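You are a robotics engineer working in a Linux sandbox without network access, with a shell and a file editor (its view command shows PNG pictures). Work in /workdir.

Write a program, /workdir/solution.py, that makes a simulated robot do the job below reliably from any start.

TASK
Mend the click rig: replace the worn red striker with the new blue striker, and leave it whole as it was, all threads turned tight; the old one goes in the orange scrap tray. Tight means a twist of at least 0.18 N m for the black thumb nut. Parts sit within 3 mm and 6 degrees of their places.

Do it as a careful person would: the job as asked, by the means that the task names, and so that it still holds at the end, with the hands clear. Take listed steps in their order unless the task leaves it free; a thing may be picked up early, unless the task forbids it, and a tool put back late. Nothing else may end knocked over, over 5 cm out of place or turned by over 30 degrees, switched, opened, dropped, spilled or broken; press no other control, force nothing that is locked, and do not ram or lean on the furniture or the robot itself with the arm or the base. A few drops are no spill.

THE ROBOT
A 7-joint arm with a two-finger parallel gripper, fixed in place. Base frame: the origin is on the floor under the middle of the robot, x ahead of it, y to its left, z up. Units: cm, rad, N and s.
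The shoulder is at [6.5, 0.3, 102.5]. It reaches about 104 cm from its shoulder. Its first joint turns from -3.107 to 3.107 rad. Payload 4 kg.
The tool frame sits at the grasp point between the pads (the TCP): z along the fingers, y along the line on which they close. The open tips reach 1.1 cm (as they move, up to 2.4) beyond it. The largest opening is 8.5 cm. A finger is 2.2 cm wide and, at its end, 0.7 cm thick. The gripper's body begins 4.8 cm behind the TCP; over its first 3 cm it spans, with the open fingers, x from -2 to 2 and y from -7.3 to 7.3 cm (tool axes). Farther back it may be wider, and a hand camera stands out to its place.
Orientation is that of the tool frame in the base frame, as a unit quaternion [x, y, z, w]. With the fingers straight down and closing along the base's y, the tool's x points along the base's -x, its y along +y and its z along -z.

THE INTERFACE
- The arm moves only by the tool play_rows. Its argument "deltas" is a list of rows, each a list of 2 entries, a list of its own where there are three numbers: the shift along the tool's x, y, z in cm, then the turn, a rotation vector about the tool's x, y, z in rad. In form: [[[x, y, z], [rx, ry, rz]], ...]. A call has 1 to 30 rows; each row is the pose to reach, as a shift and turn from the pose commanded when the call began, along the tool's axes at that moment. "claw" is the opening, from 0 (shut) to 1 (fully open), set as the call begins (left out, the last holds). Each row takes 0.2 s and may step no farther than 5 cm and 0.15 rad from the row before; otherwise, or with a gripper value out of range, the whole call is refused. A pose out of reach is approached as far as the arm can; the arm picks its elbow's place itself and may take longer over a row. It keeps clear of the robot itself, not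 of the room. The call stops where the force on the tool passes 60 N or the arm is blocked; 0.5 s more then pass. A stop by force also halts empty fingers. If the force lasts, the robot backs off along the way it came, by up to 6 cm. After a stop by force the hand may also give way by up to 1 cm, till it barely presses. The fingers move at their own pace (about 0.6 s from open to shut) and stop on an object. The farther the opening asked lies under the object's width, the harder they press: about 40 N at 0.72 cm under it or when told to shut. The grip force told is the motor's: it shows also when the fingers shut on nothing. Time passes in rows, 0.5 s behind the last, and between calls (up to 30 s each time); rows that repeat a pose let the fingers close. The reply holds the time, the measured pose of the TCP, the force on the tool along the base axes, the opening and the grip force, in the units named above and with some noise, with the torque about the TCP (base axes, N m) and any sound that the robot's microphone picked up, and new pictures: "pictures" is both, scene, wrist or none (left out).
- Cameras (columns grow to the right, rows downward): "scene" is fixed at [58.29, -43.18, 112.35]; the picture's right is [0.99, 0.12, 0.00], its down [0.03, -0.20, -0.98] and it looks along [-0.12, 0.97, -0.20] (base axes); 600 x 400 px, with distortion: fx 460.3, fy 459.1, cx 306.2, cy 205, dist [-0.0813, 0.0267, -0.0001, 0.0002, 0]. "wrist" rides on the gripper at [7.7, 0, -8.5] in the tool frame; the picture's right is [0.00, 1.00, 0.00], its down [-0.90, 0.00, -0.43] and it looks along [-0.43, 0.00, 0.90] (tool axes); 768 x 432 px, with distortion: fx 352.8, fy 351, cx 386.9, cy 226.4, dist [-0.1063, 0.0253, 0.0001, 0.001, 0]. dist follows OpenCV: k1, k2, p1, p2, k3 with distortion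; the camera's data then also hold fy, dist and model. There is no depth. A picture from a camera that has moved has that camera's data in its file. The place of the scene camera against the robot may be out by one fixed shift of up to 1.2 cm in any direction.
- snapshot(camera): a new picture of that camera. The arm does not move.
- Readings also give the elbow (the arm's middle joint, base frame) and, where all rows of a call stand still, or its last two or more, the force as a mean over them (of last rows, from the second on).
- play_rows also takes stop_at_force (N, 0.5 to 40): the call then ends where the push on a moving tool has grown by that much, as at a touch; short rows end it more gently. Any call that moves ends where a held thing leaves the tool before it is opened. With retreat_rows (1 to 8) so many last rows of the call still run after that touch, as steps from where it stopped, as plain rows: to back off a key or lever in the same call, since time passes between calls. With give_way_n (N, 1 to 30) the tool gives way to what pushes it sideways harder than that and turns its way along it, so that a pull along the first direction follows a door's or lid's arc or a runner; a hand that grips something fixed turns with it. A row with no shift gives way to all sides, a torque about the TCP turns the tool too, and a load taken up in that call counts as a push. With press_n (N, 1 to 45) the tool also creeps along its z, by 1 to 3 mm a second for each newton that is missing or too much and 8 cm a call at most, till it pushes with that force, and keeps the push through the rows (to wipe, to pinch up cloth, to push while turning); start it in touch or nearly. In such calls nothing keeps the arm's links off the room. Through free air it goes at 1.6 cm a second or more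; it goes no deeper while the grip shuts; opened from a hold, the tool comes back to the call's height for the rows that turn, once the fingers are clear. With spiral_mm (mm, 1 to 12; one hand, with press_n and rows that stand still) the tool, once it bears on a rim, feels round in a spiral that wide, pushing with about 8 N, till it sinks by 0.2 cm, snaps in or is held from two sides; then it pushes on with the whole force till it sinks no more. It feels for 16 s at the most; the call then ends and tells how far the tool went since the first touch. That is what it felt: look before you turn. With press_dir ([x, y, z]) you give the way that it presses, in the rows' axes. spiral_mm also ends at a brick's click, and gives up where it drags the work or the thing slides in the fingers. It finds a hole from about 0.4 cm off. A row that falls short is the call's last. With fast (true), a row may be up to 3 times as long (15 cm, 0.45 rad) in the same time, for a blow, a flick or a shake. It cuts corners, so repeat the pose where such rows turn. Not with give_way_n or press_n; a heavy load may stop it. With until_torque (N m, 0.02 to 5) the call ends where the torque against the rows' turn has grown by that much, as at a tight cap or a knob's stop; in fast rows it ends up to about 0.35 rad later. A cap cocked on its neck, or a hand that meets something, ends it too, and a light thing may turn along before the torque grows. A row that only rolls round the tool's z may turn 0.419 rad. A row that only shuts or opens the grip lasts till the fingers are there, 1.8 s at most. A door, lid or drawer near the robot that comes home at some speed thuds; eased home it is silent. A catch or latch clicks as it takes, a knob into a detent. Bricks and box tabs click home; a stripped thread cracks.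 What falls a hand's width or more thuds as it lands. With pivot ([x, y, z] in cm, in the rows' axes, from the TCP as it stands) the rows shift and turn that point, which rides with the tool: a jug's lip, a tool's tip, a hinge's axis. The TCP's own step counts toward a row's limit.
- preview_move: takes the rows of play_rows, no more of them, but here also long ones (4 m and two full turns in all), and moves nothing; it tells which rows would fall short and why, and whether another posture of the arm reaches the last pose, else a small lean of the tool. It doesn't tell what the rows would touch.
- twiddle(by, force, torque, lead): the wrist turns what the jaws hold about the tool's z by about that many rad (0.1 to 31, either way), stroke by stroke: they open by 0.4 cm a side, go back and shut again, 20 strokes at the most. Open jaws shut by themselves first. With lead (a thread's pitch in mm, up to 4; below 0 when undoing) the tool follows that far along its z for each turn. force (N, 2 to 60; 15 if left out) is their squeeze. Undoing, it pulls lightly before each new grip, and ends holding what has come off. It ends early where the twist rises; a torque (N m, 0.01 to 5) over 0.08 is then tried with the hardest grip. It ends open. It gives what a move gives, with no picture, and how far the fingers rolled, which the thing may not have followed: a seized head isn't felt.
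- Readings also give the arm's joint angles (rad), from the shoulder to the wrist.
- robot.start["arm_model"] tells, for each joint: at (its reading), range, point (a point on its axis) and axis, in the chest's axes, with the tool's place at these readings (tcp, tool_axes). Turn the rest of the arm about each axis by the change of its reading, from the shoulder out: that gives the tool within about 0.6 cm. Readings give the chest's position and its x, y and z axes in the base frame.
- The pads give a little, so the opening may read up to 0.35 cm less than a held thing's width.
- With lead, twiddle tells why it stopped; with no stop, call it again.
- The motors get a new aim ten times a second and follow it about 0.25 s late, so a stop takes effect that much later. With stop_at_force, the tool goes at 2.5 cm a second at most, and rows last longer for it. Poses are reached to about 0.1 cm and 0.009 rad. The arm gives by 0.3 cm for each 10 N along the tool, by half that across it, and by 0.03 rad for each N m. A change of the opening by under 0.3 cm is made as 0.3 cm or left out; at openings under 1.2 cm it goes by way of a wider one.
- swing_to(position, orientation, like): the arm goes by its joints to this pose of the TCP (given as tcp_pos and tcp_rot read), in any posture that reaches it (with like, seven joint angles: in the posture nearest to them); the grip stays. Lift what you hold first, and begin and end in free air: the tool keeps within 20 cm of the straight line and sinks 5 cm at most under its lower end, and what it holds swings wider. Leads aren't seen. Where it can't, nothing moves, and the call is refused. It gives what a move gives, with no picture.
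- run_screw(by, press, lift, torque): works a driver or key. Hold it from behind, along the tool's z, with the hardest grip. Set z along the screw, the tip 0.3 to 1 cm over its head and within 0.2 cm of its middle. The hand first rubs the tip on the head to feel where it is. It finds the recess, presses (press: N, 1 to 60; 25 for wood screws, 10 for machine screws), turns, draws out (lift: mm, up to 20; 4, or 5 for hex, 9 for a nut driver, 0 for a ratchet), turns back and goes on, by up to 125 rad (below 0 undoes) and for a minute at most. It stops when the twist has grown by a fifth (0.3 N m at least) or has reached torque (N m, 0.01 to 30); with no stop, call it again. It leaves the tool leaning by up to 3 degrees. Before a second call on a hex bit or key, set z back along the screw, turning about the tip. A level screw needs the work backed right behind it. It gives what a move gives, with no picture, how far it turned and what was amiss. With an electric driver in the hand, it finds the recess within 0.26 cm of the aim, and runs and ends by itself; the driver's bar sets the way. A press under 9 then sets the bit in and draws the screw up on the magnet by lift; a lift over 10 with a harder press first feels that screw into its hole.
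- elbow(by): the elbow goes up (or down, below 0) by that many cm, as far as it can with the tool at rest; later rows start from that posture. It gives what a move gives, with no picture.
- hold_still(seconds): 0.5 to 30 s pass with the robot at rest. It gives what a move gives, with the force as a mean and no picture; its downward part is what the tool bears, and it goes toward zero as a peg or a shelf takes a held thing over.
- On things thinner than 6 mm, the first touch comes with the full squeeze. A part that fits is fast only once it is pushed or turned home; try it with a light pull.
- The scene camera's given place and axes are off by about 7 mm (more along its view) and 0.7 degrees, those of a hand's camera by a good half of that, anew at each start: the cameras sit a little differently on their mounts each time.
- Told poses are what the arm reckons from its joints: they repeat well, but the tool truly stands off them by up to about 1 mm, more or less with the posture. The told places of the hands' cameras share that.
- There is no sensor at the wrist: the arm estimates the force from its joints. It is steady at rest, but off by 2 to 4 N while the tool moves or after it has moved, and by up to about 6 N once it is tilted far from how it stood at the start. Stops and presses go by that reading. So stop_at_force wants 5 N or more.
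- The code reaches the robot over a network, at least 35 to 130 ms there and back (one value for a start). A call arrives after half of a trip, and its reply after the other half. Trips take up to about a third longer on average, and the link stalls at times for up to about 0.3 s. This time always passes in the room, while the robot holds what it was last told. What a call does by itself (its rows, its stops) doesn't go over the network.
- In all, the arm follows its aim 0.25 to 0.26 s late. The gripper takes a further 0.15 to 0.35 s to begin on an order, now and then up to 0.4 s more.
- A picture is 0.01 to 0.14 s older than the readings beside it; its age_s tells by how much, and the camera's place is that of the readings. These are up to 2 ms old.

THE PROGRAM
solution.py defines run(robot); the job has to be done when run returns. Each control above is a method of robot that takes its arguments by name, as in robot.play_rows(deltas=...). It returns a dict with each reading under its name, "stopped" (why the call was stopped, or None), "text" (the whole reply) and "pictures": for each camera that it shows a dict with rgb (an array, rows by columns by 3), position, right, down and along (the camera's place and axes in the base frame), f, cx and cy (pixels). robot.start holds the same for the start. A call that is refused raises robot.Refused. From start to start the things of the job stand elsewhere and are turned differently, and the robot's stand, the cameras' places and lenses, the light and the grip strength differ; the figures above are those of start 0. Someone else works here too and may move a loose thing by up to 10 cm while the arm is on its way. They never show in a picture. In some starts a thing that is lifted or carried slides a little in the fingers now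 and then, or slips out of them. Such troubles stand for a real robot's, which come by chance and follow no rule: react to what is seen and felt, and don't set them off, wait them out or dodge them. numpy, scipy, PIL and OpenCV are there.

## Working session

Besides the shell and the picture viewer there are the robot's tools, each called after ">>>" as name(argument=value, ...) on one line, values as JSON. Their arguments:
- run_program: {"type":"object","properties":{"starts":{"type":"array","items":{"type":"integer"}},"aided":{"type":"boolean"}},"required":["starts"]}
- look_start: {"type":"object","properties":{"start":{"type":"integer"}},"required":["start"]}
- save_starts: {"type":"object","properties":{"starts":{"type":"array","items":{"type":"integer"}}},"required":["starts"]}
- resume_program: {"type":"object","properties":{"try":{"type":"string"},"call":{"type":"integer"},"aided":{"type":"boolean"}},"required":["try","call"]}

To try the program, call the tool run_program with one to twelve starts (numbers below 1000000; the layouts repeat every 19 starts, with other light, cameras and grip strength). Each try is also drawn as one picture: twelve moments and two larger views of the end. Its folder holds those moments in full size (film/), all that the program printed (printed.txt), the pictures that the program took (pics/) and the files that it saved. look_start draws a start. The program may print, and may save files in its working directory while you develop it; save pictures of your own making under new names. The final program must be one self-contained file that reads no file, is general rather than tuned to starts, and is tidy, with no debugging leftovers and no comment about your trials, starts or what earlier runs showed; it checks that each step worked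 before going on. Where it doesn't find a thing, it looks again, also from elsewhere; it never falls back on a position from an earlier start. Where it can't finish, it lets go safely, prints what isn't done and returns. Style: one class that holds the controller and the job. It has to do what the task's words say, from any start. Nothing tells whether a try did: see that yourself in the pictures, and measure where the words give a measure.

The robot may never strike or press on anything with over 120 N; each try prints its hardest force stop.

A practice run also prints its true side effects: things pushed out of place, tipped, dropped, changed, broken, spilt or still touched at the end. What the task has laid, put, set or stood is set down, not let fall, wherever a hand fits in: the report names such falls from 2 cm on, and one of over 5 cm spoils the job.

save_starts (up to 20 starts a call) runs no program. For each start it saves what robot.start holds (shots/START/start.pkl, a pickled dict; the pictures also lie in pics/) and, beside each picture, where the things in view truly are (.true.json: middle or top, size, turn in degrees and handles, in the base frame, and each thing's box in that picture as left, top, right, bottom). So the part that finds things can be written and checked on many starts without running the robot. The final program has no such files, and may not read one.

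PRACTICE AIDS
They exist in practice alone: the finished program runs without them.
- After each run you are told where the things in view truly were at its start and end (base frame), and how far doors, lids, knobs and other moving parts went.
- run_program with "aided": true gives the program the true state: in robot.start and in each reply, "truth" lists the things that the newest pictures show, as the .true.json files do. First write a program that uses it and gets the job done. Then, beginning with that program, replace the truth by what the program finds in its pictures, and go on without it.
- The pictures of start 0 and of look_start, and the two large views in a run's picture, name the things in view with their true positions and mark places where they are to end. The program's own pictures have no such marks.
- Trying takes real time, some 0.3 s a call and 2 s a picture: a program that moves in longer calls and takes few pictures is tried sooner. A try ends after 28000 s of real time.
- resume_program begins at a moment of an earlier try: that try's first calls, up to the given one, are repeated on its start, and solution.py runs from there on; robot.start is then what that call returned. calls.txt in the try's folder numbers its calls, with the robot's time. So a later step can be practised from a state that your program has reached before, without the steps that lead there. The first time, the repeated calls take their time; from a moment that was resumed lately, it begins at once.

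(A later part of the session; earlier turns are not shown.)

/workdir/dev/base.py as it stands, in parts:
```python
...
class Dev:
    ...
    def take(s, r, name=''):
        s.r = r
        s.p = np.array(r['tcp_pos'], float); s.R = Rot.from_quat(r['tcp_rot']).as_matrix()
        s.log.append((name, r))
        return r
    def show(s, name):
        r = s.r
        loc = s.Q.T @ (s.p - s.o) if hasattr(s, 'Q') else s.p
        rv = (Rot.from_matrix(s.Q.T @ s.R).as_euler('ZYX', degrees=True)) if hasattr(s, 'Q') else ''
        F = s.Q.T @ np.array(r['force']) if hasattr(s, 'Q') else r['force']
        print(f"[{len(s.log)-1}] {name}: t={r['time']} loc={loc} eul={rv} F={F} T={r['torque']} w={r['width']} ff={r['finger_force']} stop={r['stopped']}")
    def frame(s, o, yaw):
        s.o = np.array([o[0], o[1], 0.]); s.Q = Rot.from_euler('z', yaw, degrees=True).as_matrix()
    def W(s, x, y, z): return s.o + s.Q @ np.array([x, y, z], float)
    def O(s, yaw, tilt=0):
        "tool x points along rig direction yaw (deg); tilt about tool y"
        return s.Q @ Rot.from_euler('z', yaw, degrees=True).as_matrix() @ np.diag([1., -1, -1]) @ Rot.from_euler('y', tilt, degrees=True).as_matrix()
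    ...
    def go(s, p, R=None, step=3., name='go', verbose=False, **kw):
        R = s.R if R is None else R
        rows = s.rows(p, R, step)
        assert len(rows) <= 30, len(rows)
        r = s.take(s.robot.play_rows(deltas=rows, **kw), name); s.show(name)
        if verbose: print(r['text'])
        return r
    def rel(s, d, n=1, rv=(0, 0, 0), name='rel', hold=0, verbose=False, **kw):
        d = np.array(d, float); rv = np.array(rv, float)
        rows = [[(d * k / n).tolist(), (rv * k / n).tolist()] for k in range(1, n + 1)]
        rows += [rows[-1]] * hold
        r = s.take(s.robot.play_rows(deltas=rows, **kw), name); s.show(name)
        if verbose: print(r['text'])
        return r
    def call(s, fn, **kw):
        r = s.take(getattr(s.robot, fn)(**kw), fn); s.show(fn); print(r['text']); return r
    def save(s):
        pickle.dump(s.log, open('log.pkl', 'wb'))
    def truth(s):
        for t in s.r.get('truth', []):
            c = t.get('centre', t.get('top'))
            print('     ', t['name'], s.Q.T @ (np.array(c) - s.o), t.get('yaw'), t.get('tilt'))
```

View /workdir/v/m.png

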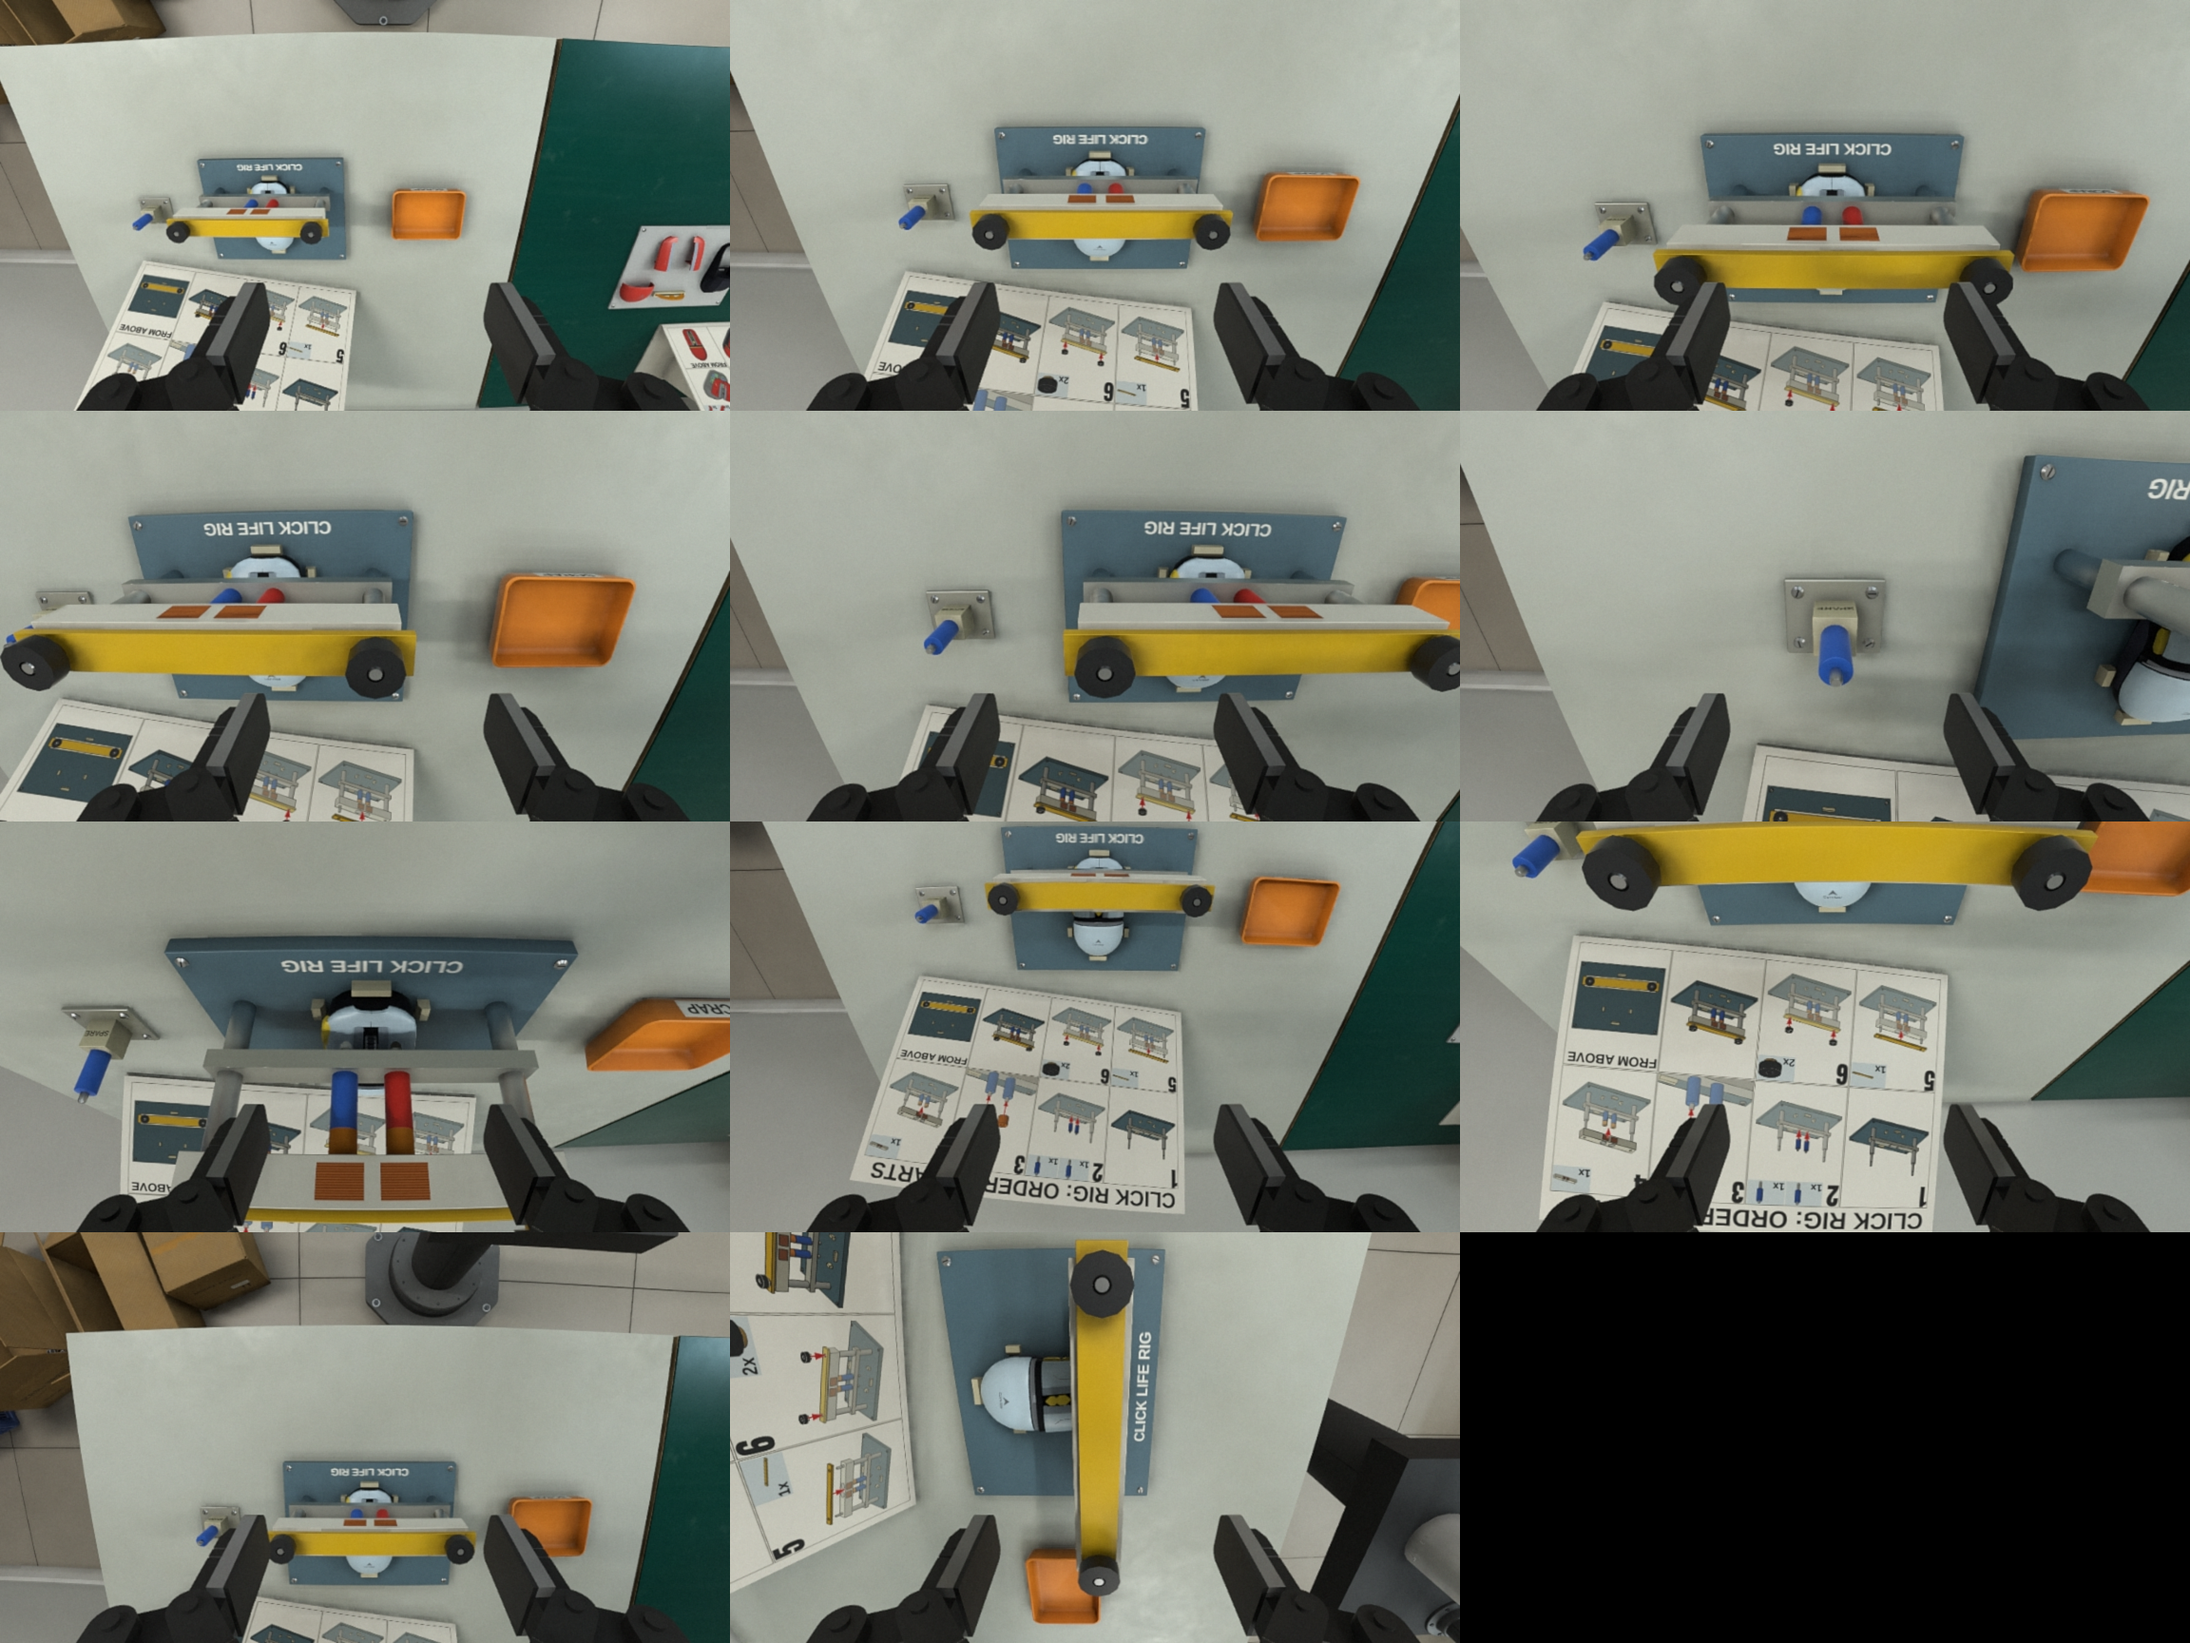

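```bash
cd /workdir; cat > dev/e2.py <<'EOF'
def run(robot):
    s = Dev(robot)
    try:
        s.frame((54.0, -21.5), -90)
        s.go(s.W(-8.8, 0, 97), s.O(-90), claw=0.5)
        s.rel((0,0,0), hold=2)
        s.go(s.W(-8.8, 0, 94.5), s.O(-90), pictures='wrist')
        s.go(s.W(-8.8, 0, 92.25), s.O(-90), pictures='wrist', stop_at_force=8)
        s.call('twiddle', by=-6.28, lead=-1.0, force=30)
        s.call('snapshot', camera='wrist'); s.truth()
        s.call('twiddle', by=-12.56, lead=-1.0)
        s.call('snapshot', camera='wrist'); s.truth()
    finally:
        s.save()
EOF
cat dev/base.py dev/e2.py > solution.py; python3 -c "
import cv2
im=cv2.imread('runs/002_start1/pics/014_wrist.png')[100:432,100:540]
cv2.imwrite('v/m.png',cv2.resize(im[::-1,::-1],None,fx=3.5,fy=3.5,interpolation=cv2.INTER_CUBIC))"
```

```text
(no output)
```

>>> run_program(starts=[1], aided=true)

```text
start 1: the program crashed; ended at 42 s after 6 calls; force stops 0; side effects: none; picture: runs/003_start1/film.png
truly, at the start (base frame, cm): new blue striker middle [58.0, -43.5, 79.0], turned -90.0 degrees; blue striker middle [54.0, -23.1, 82.4], turned -90.0 degrees; orange buffer middle [54.0, -19.9, 85.5], turned -90.0 degrees; orange buffer middle [54.0, -23.1, 85.5], turned -90.0 degrees; white coil block middle [54.0, -21.5, 87.7], turned -90.0 degrees; yellow clamp bar middle [54.0, -21.5, 89.3], turned -90.0 degrees; black thumb nut middle [54.0, -12.7, 90.4], turned -90.0 degrees; black thumb nut middle [54.0, -30.3, 90.4], turned -90.0 degrees; worn red striker middle [54.0, -19.9, 82.4], turned -90.0 degrees; orange scrap tray top [58.0, 4.5, 75.4], turned -90.0 degrees; right mouse button middle [55.7, -19.7, 78.9], turned to -0.0 degrees (shut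 0.0, open 1.0)
truly, at the end (base frame, cm): new blue striker middle [58.0, -43.5, 79.0], turned -90.0 degrees; blue striker middle [54.0, -23.1, 82.4], turned -90.0 degrees; orange buffer middle [54.0, -19.9, 85.5], turned -90.0 degrees; orange buffer middle [54.0, -23.1, 85.5], turned -90.0 degrees; white coil block middle [54.0, -21.5, 87.7], turned -90.0 degrees; yellow clamp bar middle [54.0, -21.5, 89.3], turned -90.0 degrees; black thumb nut middle [54.0, -12.7, 90.5], turned -90.0 degrees; black thumb nut middle [54.0, -30.3, 90.4], turned -90.0 degrees; worn red striker middle [54.0, -19.9, 82.4], turned -90.0 degrees; orange scrap tray top [58.0, 4.5, 75.4], turned -90.0 degrees; right mouse button middle [55.7, -19.7, 78.9], turned to -0.0 degrees (shut 0.0, open 1.0); yellow speed button middle [57.4, -21.5, 79.6], slid to -0.0 (shut 0.0, open 0.1); scroll wheel middle [54.9, -21.5, 78.6], turned to -0.0 degrees (shut 0.0, open 360.0); frosted light guide middle [59.4, -21.5, 79.0], turned -90.0 degrees; left mouse button middle [55.7, -23.3, 78.9], turned to -0.0 degrees (shut 0.0, open 1.0); finished mouse middle [58.3, -21.5, 78.1], turned -90.0 degrees
truly, parts that move: right mouse button turns from 0 (shut) to 1 (open) degrees: -0 at the start, -0 to -0 on the way, -0 at the end; left mouse button turns from 0 (shut) to 1 (open) degrees: -0 at the start, -0 to -0 on the way, -0 at the end; yellow speed button slides from 0 (shut) to 1 (open) mm: -0 at the start, -0 to -0 on the way, -0 at the end; scroll wheel turns from 0 (shut) to 360 (open) degrees: -0 at the start, -0 to -0 on the way, -0 at the end
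[1] go: t=2.4 loc=[-8.76  0.06 96.98] eul=[-89.885  -0.229 179.885] F=[-0.2  0.5  0.2] T=[-0.1, 0.05, -0.03] w=4.29 ff=0.0 stop=None
[2] rel: t=3.5 loc=[-8.8   0.03 96.98] eul=[-90.     -0.115 179.885] F=[-0.2  0.3  0.4] T=[-0.03, 0.02, 0.0] w=4.29 ff=0.1 stop=None
[3] go: t=4.3 loc=[-8.7  -0.07 94.45] eul=[ -90.       0.115 -179.771] F=[-0.8  0.5 -0.2] T=[-0.15, 0.15, 0.0] w=4.29 ff=0.1 stop=None
[4] go: t=5.8 loc=[-8.9   0.   92.31] eul=[ -90.       0.115 -179.656] F=[-0.2  1.9  1.3] T=[-0.07, 0.29, 0.17] w=4.29 ff=0.0 stop=None
[5] twiddle: t=41.5 loc=[-8.77 -0.02 92.35] eul=[  88.854    0.003 -179.656] F=[-1.1  0.8 -0.8] T=[-0.18, 0.11, -0.08] w=4.16 ff=0.1 stop=None
time: 41.5
tcp_pos: [53.98, -12.73, 92.35]
tcp_rot: [1.0, -0.01, 0.0, -0.003]
force: [0.8, 1.1, -0.8]
mean force: [0.84, 1.12, -0.89]
torque: [-0.18, 0.11, -0.08]
width: 4.16
finger_force: 0.1
joint angles: [-0.281, 0.552, -0.026, 1.515, 0.01, 1.073, 0.234]
elbow: [27.02, -6.6, 138.3]
chest position: [-0.01, 0.01, 102.48]
chest axes: [[1.0, 0.0, 0.0], [0.0, 1.0, 0.0], [0.0, 0.0, 1.0]]
fingers rolled: -6.283
strokes: 4
Traceback (most recent call last):
  File "solution.py", line 61, in run
    s.call('snapshot', camera='wrist'); s.truth()
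    ~~~~~~^^^^^^^^^^^^^^^^^^^^^^^^^^^^
  File "solution.py", line 45, in call
    r = s.take(getattr(s.robot, fn)(**kw), fn); s.show(fn); print(r['text']); return r
  File "solution.py", line 11, in take
    s.p = np.array(r['tcp_pos'], float); s.R = Rot.from_quat(r['tcp_rot']).as_matrix()
                   ~^^^^^^^^^^^
KeyError: 'tcp_pos'
```

View /workdir/v/m.png

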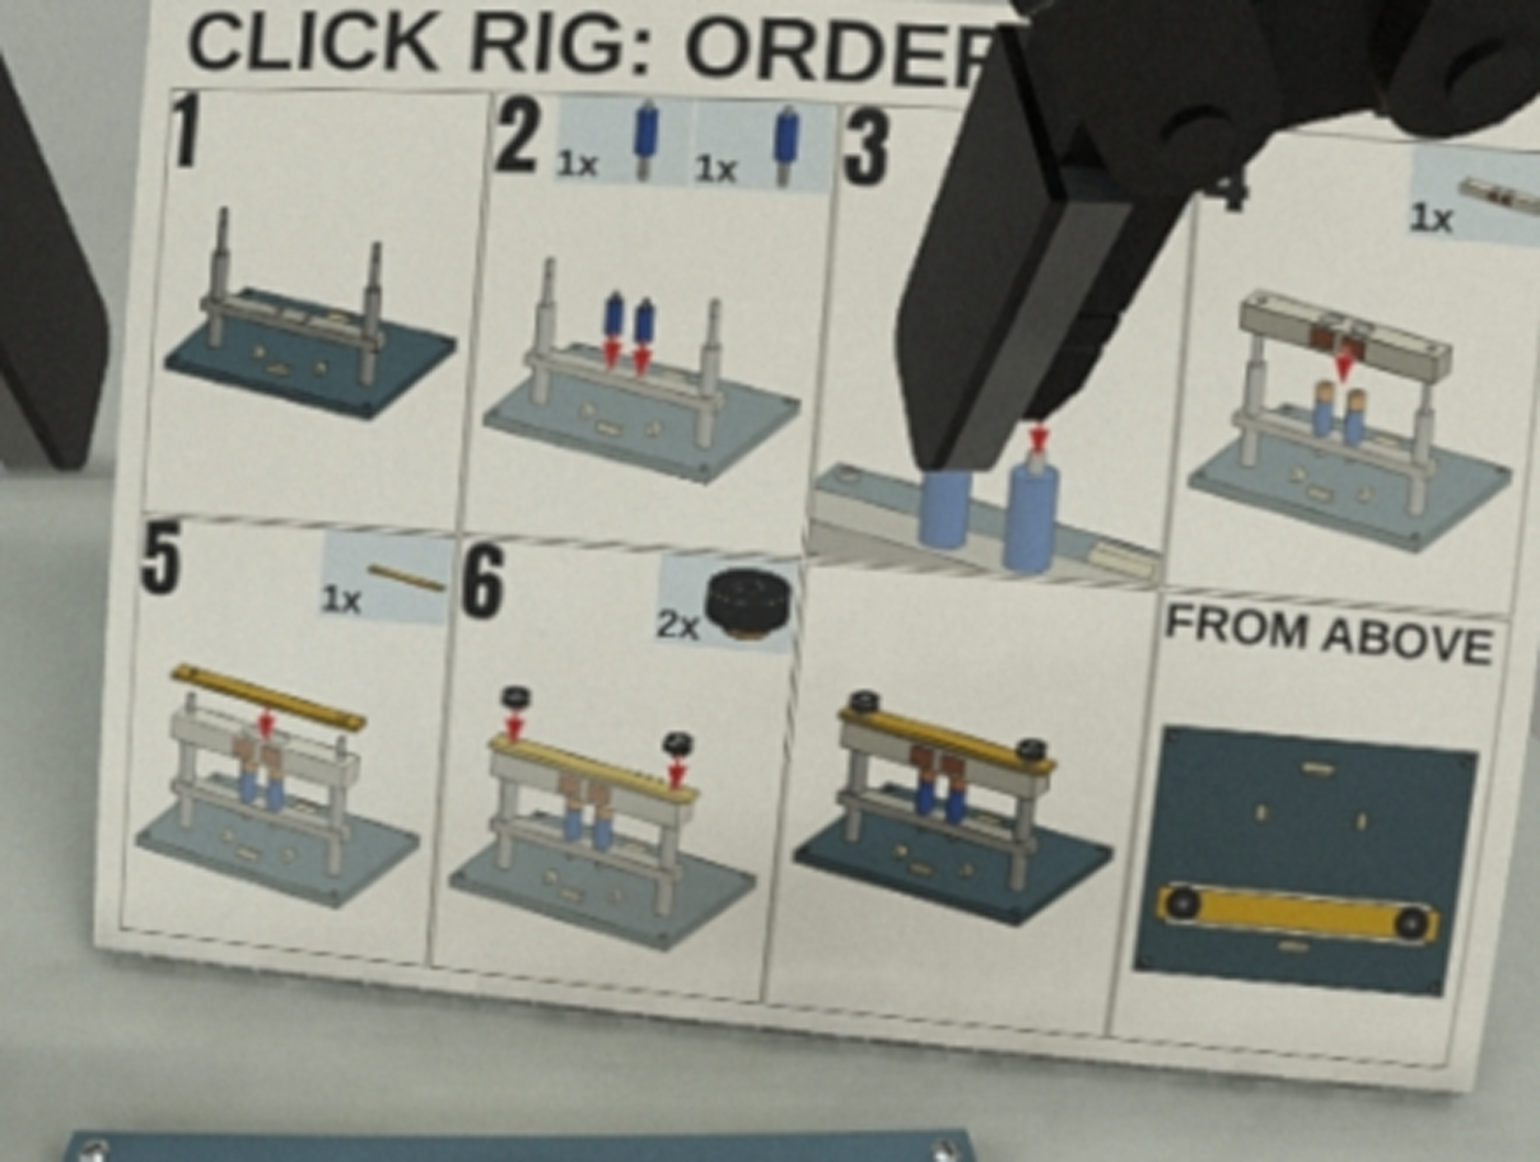

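```bash
cd /workdir; python3 - <<'EOF'
s=open('dev/base.py').read()
s=s.replace("""    def save(s):""","""    def snap(s, cam='wrist'):
        r = s.robot.snapshot(camera=cam); s.r = {**s.r, **r}; s.log.append(('snap', s.r)); return r
    def save(s):""")
s=s.replace("""r = s.take(getattr(s.robot, fn)(**kw), fn); s.show(fn); print(r['text']); return r""","""r = s.take(getattr(s.robot, fn)(**kw), fn); s.show(fn); s.extra(); return r
    def extra(s):
        std = ('time', 'tcp_pos', 'tcp_rot', 'force', 'torque', 'width', 'finger_force', 'elbow', 'chest position', 'chest axes', 'joint angles')
        print('      ', [l for l in s.r['text'].split('\\n') if l.split(':')[0] not in std])""")
s=s.replace("if verbose: print(r['text'])","if verbose: s.extra()")
s=s.replace("""    def truth(s):
        for t in s.r.get('truth', []):""","""    def truth(s, key=''):
        for t in s.r.get('truth', []):
            if key not in t['name']: continue""")
open('dev/base.py','w').write(s)
EOF
cat > dev/e2.py <<'EOF'
def run(robot):
    s = Dev(robot)
    try:
        s.frame((54.0, -21.5), -90)
        print(s.snap().keys()); s.truth('nut')
        for k in range(6):
            r = s.call('twiddle', by=-18.85, lead=-1.0)
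            print(r.keys())
            s.snap(); s.truth('nut')
            if r['finger_force'] > 3: break
    finally:
        s.save()
EOF
cat dev/base.py dev/e2.py > solution.py
```

```text
(no output)
```

>>> resume_program(try="003_start1", call=5, aided=true)

```text
start 1: the program ran to its end; ended at 206 s after 7 calls; force stops 0; side effects: rig nut is still touched; picture: runs/004_start1/film.png
truly, at the start (base frame, cm): new blue striker middle [58.0, -43.5, 79.0], turned -90.0 degrees; blue striker middle [54.0, -23.1, 82.4], turned -90.0 degrees; orange buffer middle [54.0, -19.9, 85.5], turned -90.0 degrees; orange buffer middle [54.0, -23.1, 85.5], turned -90.0 degrees; white coil block middle [54.0, -21.5, 87.7], turned -90.0 degrees; yellow clamp bar middle [54.0, -21.5, 89.3], turned -90.0 degrees; black thumb nut middle [54.0, -12.7, 90.4], turned -90.0 degrees; black thumb nut middle [54.0, -30.3, 90.4], turned -90.0 degrees; worn red striker middle [54.0, -19.9, 82.4], turned -90.0 degrees; orange scrap tray top [58.0, 4.5, 75.4], turned -90.0 degrees; right mouse button middle [55.7, -19.7, 78.9], turned to -0.0 degrees (shut 0.0, open 1.0)
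truly, at the end (base frame, cm): new blue striker middle [58.0, -43.5, 79.0], turned -90.0 degrees; blue striker middle [54.0, -23.1, 82.4], turned -90.0 degrees; orange buffer middle [54.0, -19.9, 85.5], turned -90.0 degrees; orange buffer middle [54.0, -23.1, 85.5], turned -90.0 degrees; white coil block middle [54.0, -21.5, 87.7], turned -90.0 degrees; yellow clamp bar middle [54.0, -21.5, 89.3], turned -90.0 degrees; black thumb nut middle [54.0, -12.7, 91.7], turned -80.0 degrees; black thumb nut middle [54.0, -30.3, 90.4], turned -90.0 degrees; worn red striker middle [54.0, -19.9, 82.4], turned -90.0 degrees; orange scrap tray top [58.0, 4.5, 75.4], turned -90.0 degrees; right mouse button middle [55.7, -19.7, 78.9], turned to -0.0 degrees (shut 0.0, open 1.0); left mouse button middle [55.7, -23.3, 78.9], turned to -0.0 degrees (shut 0.0, open 1.0); finished mouse middle [58.3, -21.5, 78.1], turned -90.0 degrees; white palm cover middle [62.2, -21.5, 78.6], turned -90.0 degrees; orange scrap tray middle [58.0, 4.5, 76.2], turned -90.0 degrees; leaflet middle [81.3, -30.0, 88.3], turned -99.0 degrees
truly, parts that move: right mouse button turns from 0 (shut) to 1 (open) degrees: -0 at the start, -0 to -0 on the way, -0 at the end; left mouse button turns from 0 (shut) to 1 (open) degrees: -0 at the start, -0 to -0 on the way, -0 at the end; yellow speed button slides from 0 (shut) to 1 (open) mm: -0 at the start, -0 to -0 on the way, -0 at the end; scroll wheel turns from 0 (shut) to 360 (open) degrees: -0 at the start, -0 to -0 on the way, -0 at the end
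dict_keys(['stopped', 'text', 'taken', 'truth', 'pictures'])
      black thumb nut [-8.8  0.  90.5] -90.0 0
      black thumb nut [ 8.8 -0.  90.4] -90.0 0
[2] twiddle: t=117.9 loc=[-8.77  0.01 92.72] eul=[ -80.711   -0.065 -179.201] F=[0.4 1.3 0.5] T=[0.08, 0.11, -0.12] w=4.16 ff=0.0 stop=None
       ['mean force: [1.46, -0.35, 0.44]', 'fingers rolled: -15.882', 'strokes: 6']
dict_keys(['stopped', 'text', 'time', 'tcp_pos', 'tcp_rot', 'force', 'mean force', 'torque', 'width', 'finger_force', 'joint angles', 'elbow', 'chest position', 'chest axes', 'fingers rolled', 'strokes', 'truth', 'pictures'])
      black thumb nut [-8.8  0.  90.8] 100.0 0
      black thumb nut [ 8.8 -0.  90.4] -90.0 0
[4] twiddle: t=187.1 loc=[-8.76  0.06 93.06] eul=[-80.244   0.352 179.915] F=[ 0.7  0.2 -0.4] T=[0.05, -0.02, -0.04] w=4.16 ff=0.0 stop=None
       ['mean force: [0.09, -0.59, -0.44]', 'fingers rolled: -12.566', 'strokes: 5']
dict_keys(['stopped', 'text', 'time', 'tcp_pos', 'tcp_rot', 'force', 'mean force', 'torque', 'width', 'finger_force', 'joint angles', 'elbow', 'chest position', 'chest axes', 'fingers rolled', 'strokes', 'truth', 'pictures'])
      black thumb nut [-8.8  0.  91.1] 100.0 0
      black thumb nut [ 8.8 -0.  90.4] -90.0 0
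[6] twiddle: t=205.9 loc=[-8.76 -0.02 93.69] eul=[-80.13    0.238 179.906] F=[ 0.5  1.2 -1.2] T=[0.04, 0.04, -0.15] w=2.81 ff=39.8 stop=it has come off its thread and is still held
       ['fingers rolled: -3.142', 'strokes: 2', 'stopped: it has come off its thread and is still held']
dict_keys(['stopped', 'text', 'time', 'tcp_pos', 'tcp_rot', 'force', 'torque', 'width', 'finger_force', 'joint angles', 'elbow', 'chest position', 'chest axes', 'fingers rolled', 'strokes', 'truth', 'pictures'])
      black thumb nut [-8.8  0.  91.7] -80.0 0
      black thumb nut [ 8.8 -0.  90.4] -90.0 0
```

```bash
cd /workdir; ls runs
```

```text
002_start1
003_start1
004_start1
```

```bash
cd /workdir; cat runs/004_start1/calls.txt; cat > dev/e3.py <<'EOF'
def fine(s, p, R=None, n=2, **kw):
    R = s.R if R is None else R
    s.go(p, R, **kw)
    for k in range(n):
        e = np.linalg.norm(p - s.p); a = np.linalg.norm(Rot.from_matrix(s.R.T @ R).as_rotvec())
        if e < 0.04 and a < 0.004: break
        s.go(p, R, name='  fine')

def claw(s, w, pic=None):
    kw = {'pictures': pic} if pic else {}
    s.rel((0, 0, 0), claw=w / 8.5, hold=2, name='claw', **kw)

def lay(s, x, y, z, O, w, key):
    s.go(s.W(x, y, 98), O)
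    s.go(s.W(x, y, z + 1.0), O, pictures='wrist')
    s.go(s.W(x, y, z - 0.5), O, stop_at_force=5, step=0.2, verbose=True, pictures='wrist'); s.truth(key)
    claw(s, w, 'wrist'); s.truth(key)
    s.go(s.W(x, y, z + 4), O, pictures='wrist'); s.truth(key)
    s.go(s.W(x, y, 98), O, pictures='wrist')

def run(robot):
    s = Dev(robot)
    t0 = time.time()
    try:
        s.frame((54.0, -21.5), -90)
        s.go(s.W(-8.8, 0, 97), s.R, pictures='wrist'); s.truth('nut')
        lay(s, -12, -12, 77.8, s.O(-90), 4.5, 'nut')
        s.go(s.W(-8.8, 0, 95), s.O(-90), pictures='wrist')
        s.go(s.W(-8.8, 0, 97), s.O(-90))
        s.go(s.W(8.8, 0, 97), s.O(-90))
        fine(s, s.W(8.8, 0, 92.35), s.O(-90))
        print('real', time.time() - t0)
        for k in range(5):
            r = s.call('twiddle', by=-31, lead=-1.25, force=30)
            if r['finger_force'] > 3: break
        print('real', time.time() - t0)
        s.go(s.W(8.8, 0, 97), s.R, pictures='wrist'); s.truth('nut')
        lay(s, 12, -12, 77.8, s.O(-90), 4.5, 'nut')
        s.go(s.W(8.8, 0, 95), s.O(-90), pictures='wrist')
        s.go(s.W(0, 0, 98), s.O(0), pictures='wrist')
        fine(s, s.W(0, 0, 93), s.O(0))
        s.go(s.W(0, 0, 91), s.O(0), stop_at_force=5, step=0.2, verbose=True)
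        s.go(s.W(0, 0, 91.55), s.O(0))
        claw(s, 0, 'wrist')
        s.go(s.W(0, 0, 96), s.O(0), step=0.5, stop_at_force=10, verbose=True, pictures='both'); s.truth('bar')
        lay(s, 0, -22, 77.5, s.O(0), 4.5, 'bar')
        s.go(s.W(0, 0, 98), s.O(0), pictures='wrist', claw=0.6)
        fine(s, s.W(0, 0, 89.5), s.O(0))
        claw(s, 0, 'wrist')
        s.go(s.W(0, 0, 97), s.O(0), step=0.5, stop_at_force=10, verbose=True, pictures='both'); s.truth('block')
        lay(s, 0, -16, 78.1, s.O(0), 5.0, 'block')
        s.go(s.W(-1.6, 0, 98), s.O(0), pictures='wrist', claw=0.4)
        s.go(s.W(-1.6, 0, 93), s.O(0), pictures='both')
        print('real', time.time() - t0)
        fine(s, s.W(-1.6, 0, 87.4), s.O(0))
        claw(s, 1.2, 'both')
        s.go(s.W(-1.6, 0, 93), s.O(0), step=0.5, stop_at_force=15, verbose=True, pictures='both'); s.truth('buffer'); s.truth('striker')
        s.go(s.W(-1.6, 0, 98), s.O(0))
        lay(s, -18, -14, 77.6, s.O(0), 3.4, 'buffer')
        s.go(s.W(-1.6, 0, 98), s.O(0))
        s.go(s.W(-1.6, 0, 91), s.O(0), pictures='wrist')
        fine(s, s.W(-1.6, 0, 85.7), s.O(0))
        claw(s, 0, 'both')
        s.go(s.W(-1.6, 0, 93), s.O(0), step=0.5, stop_at_force=15, verbose=True, pictures='both'); s.truth('striker')
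        s.go(s.W(-1.6, 0, 100), s.O(0), pictures='wrist')
        s.go(s.W(-26, 4, 100), s.O(-90))
        s.go(s.W(-26, 4, 84), s.O(-90), pictures='both')
        s.go(s.W(-26, 4, 81), s.O(-90), stop_at_force=5, step=0.2, verbose=True, pictures='wrist')
        claw(s, 4, 'both')
        s.go(s.W(-26, 4, 98), s.O(-90), pictures='wrist'); s.truth('striker')
        s.go(s.W(-1.6, 0, 98), s.O(-90))
        s.go(s.W(-1.6, 0, 88), s.O(-90), pictures='wrist', claw=1)
        s.go(s.W(-1.6, 0, 96), s.O(-90))
        s.go(s.W(-1.6, 6, 96), s.O(-90), pictures='wrist')
        s.go(s.W(-1.6, 0, 96), s.O(0), claw=0.45)
        s.go(s.W(-1.6, 0, 89), s.O(0), pictures='wrist')
        s.go(s.W(-1.6, 0, 98), s.O(0), pictures='wrist'); s.truth()
        print('real', time.time() - t0)
    finally:
        s.save()
EOF
cat dev/base.py dev/e3.py > solution.py
```

```text
1 2.4 s play_rows
2 3.5 s play_rows
3 4.3 s play_rows
4 5.8 s play_rows
5 41.5 s twiddle
6 41.6 s snapshot
7 117.9 s twiddle
8 118.0 s snapshot
9 187.1 s twiddle
10 187.2 s snapshot
11 205.9 s twiddle
12 206.0 s snapshot
```

>>> resume_program(try="004_start1", call=8, aided=true)

```text
start 1: the program crashed; ended at 388 s after 29 calls; force stops 0; side effects: none; picture: runs/005_start1/film.png
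truly, at the start (base frame, cm): new blue striker middle [58.0, -43.5, 79.0], turned -90.0 degrees; blue striker middle [54.0, -23.1, 82.4], turned -90.0 degrees; orange buffer middle [54.0, -19.9, 85.5], turned -90.0 degrees; orange buffer middle [54.0, -23.1, 85.5], turned -90.0 degrees; white coil block middle [54.0, -21.5, 87.7], turned -90.0 degrees; yellow clamp bar middle [54.0, -21.5, 89.3], turned -90.0 degrees; black thumb nut middle [54.0, -12.7, 90.4], turned -90.0 degrees; black thumb nut middle [54.0, -30.3, 90.4], turned -90.0 degrees; worn red striker middle [54.0, -19.9, 82.4], turned -90.0 degrees; orange scrap tray top [58.0, 4.5, 75.4], turned -90.0 degrees; right mouse button middle [55.7, -19.7, 78.9], turned to -0.0 degrees (shut 0.0, open 1.0)
truly, at the end (base frame, cm): new blue striker middle [58.0, -43.5, 79.0], turned -90.0 degrees; blue striker middle [54.0, -23.1, 82.4], turned -90.0 degrees; orange buffer middle [54.0, -19.9, 85.5], turned -90.0 degrees; orange buffer middle [54.0, -23.1, 85.5], turned -90.0 degrees; white coil block middle [54.0, -21.5, 87.7], turned -90.0 degrees; yellow clamp bar middle [54.0, -21.5, 89.3], turned -90.0 degrees; black thumb nut middle [54.0, -12.7, 90.8], turned 100.0 degrees; black thumb nut middle [42.1, -33.5, 75.8], turned 88.0 degrees; worn red striker middle [54.0, -19.9, 82.4], turned -90.0 degrees; orange scrap tray top [58.0, 4.5, 75.4], turned -90.0 degrees; left mouse button middle [55.7, -23.3, 78.9], turned to -0.0 degrees (shut 0.0, open 1.0); right mouse button middle [55.7, -19.7, 78.9], turned to -0.0 degrees (shut 0.0, open 1.0); finished mouse middle [58.3, -21.5, 78.1], turned -90.0 degrees; white palm cover middle [62.2, -21.5, 78.6], turned -90.0 degrees; leaflet middle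 [81.3, -30.0, 88.3], turned -99.0 degrees; orange scrap tray middle [58.0, 4.5, 76.2], turned -90.0 degrees
truly, parts that move: right mouse button turns from 0 (shut) to 1 (open) degrees: -0 at the start, -0 to -0 on the way, -0 at the end; left mouse button turns from 0 (shut) to 1 (open) degrees: -0 at the start, -0 to -0 on the way, -0 at the end
, -0.1, 0.15] w=2.81 ff=39.5 stop=None
[21] go: t=377.9 loc=[ 11.99 -11.96  77.85] eul=[-90.229  -0.    179.885] F=[0.5 0.5 0.6] T=[0.22, 0.1, 0.18] w=2.81 ff=39.9 stop=stopped in row 7: the force on the tool changed by as much as was asked; the commanded pose now lies on the row's line, as far along as the tool got
       ["joints allow a turn about the tool's z of: [6.283, -0.175]", "stopped in row 7: the force on the tool changed by as much as was asked; the commanded pose now lies on the row's line, as far along as the tool got"]
      black thumb nut [-8.8  0.  90.8] 100.0 0
      black thumb nut [ 12.  -11.9  75.8] 88.0 0
[22] claw: t=379.5 loc=[ 11.99 -11.96  77.85] eul=[-90.229  -0.    179.885] F=[0.8 0.5 0.6] T=[0.22, 0.1, 0.19] w=4.48 ff=0.0 stop=None
      black thumb nut [-8.8  0.  90.8] 100.0 0
      black thumb nut [ 12.  -11.9  75.8] 88.0 0
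[23] go: t=380.5 loc=[ 12.03 -12.04  81.83] eul=[-90.229  -0.    179.885] F=[-0.2  0.4 -2. ] T=[-0.02, 0.18, -0.14] w=4.48 ff=0.1 stop=None
      black thumb nut [-8.8  0.  90.8] 100.0 0
      black thumb nut [ 12.  -11.9  75.8] 88.0 0
[24] go: t=382.4 loc=[ 11.86 -12.    98.  ] eul=[ -89.656    0.115 -180.   ] F=[ 0.9 -0.  -0.7] T=[0.15, -0.02, -0.2] w=4.48 ff=0.1 stop=None
[25] go: t=384.1 loc=[ 8.83 -0.01 94.91] eul=[ -90.229   -0.114 -179.885] F=[ 0.6 -0.5  0.3] T=[0.05, -0.12, 0.03] w=4.48 ff=0.1 stop=None
[26] go: t=385.5 loc=[ 8.08 -0.12 95.2 ] eul=[-82.433  -0.114 179.992] F=[-0.1  1.6 -0.2] T=[0.04, 0.16, -0.03] w=4.48 ff=0.0 stop=None
[27] go: t=386.3 loc=[ 8.08 -0.24 95.26] eul=[ -82.547   -0.122 -179.893] F=[ 0.   1.9 -0.1] T=[0.12, 0.3, -0.04] w=4.48 ff=0.1 stop=None
[28]   fine: t=387.0 loc=[ 8.01 -0.34 95.13] eul=[ -82.547   -0.122 -179.893] F=[-0.1  1.4 -0.4] T=[0.02, 0.12, 0.01] w=4.48 ff=0.1 stop=None
[29]   fine: t=387.8 loc=[ 7.97 -0.41 95.14] eul=[ -81.976   -0.122 -179.894] F=[ 0.   1.4 -0.6] T=[0.09, 0.04, 0.01] w=4.48 ff=0.0 stop=None
Traceback (most recent call last):
  File "solution.py", line 99, in run
    s.go(s.W(0, 0, 91), s.O(0), stop_at_force=5, step=0.2, verbose=True)
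    ~~~~^^^^^^^^^^^^^^^^^^^^^^^^^^^^^^^^^^^^^^^^^^^^^^^^^^^^^^^^^^^^^^^^
  File "solution.py", line 33, in go
    assert len(rows) <= 30, len(rows)
           ^^^^^^^^^^^^^^^
AssertionError: 45
```

```bash
cd /workdir; ls runs
```

```text
002_start1
003_start1
004_start1
005_start1
```

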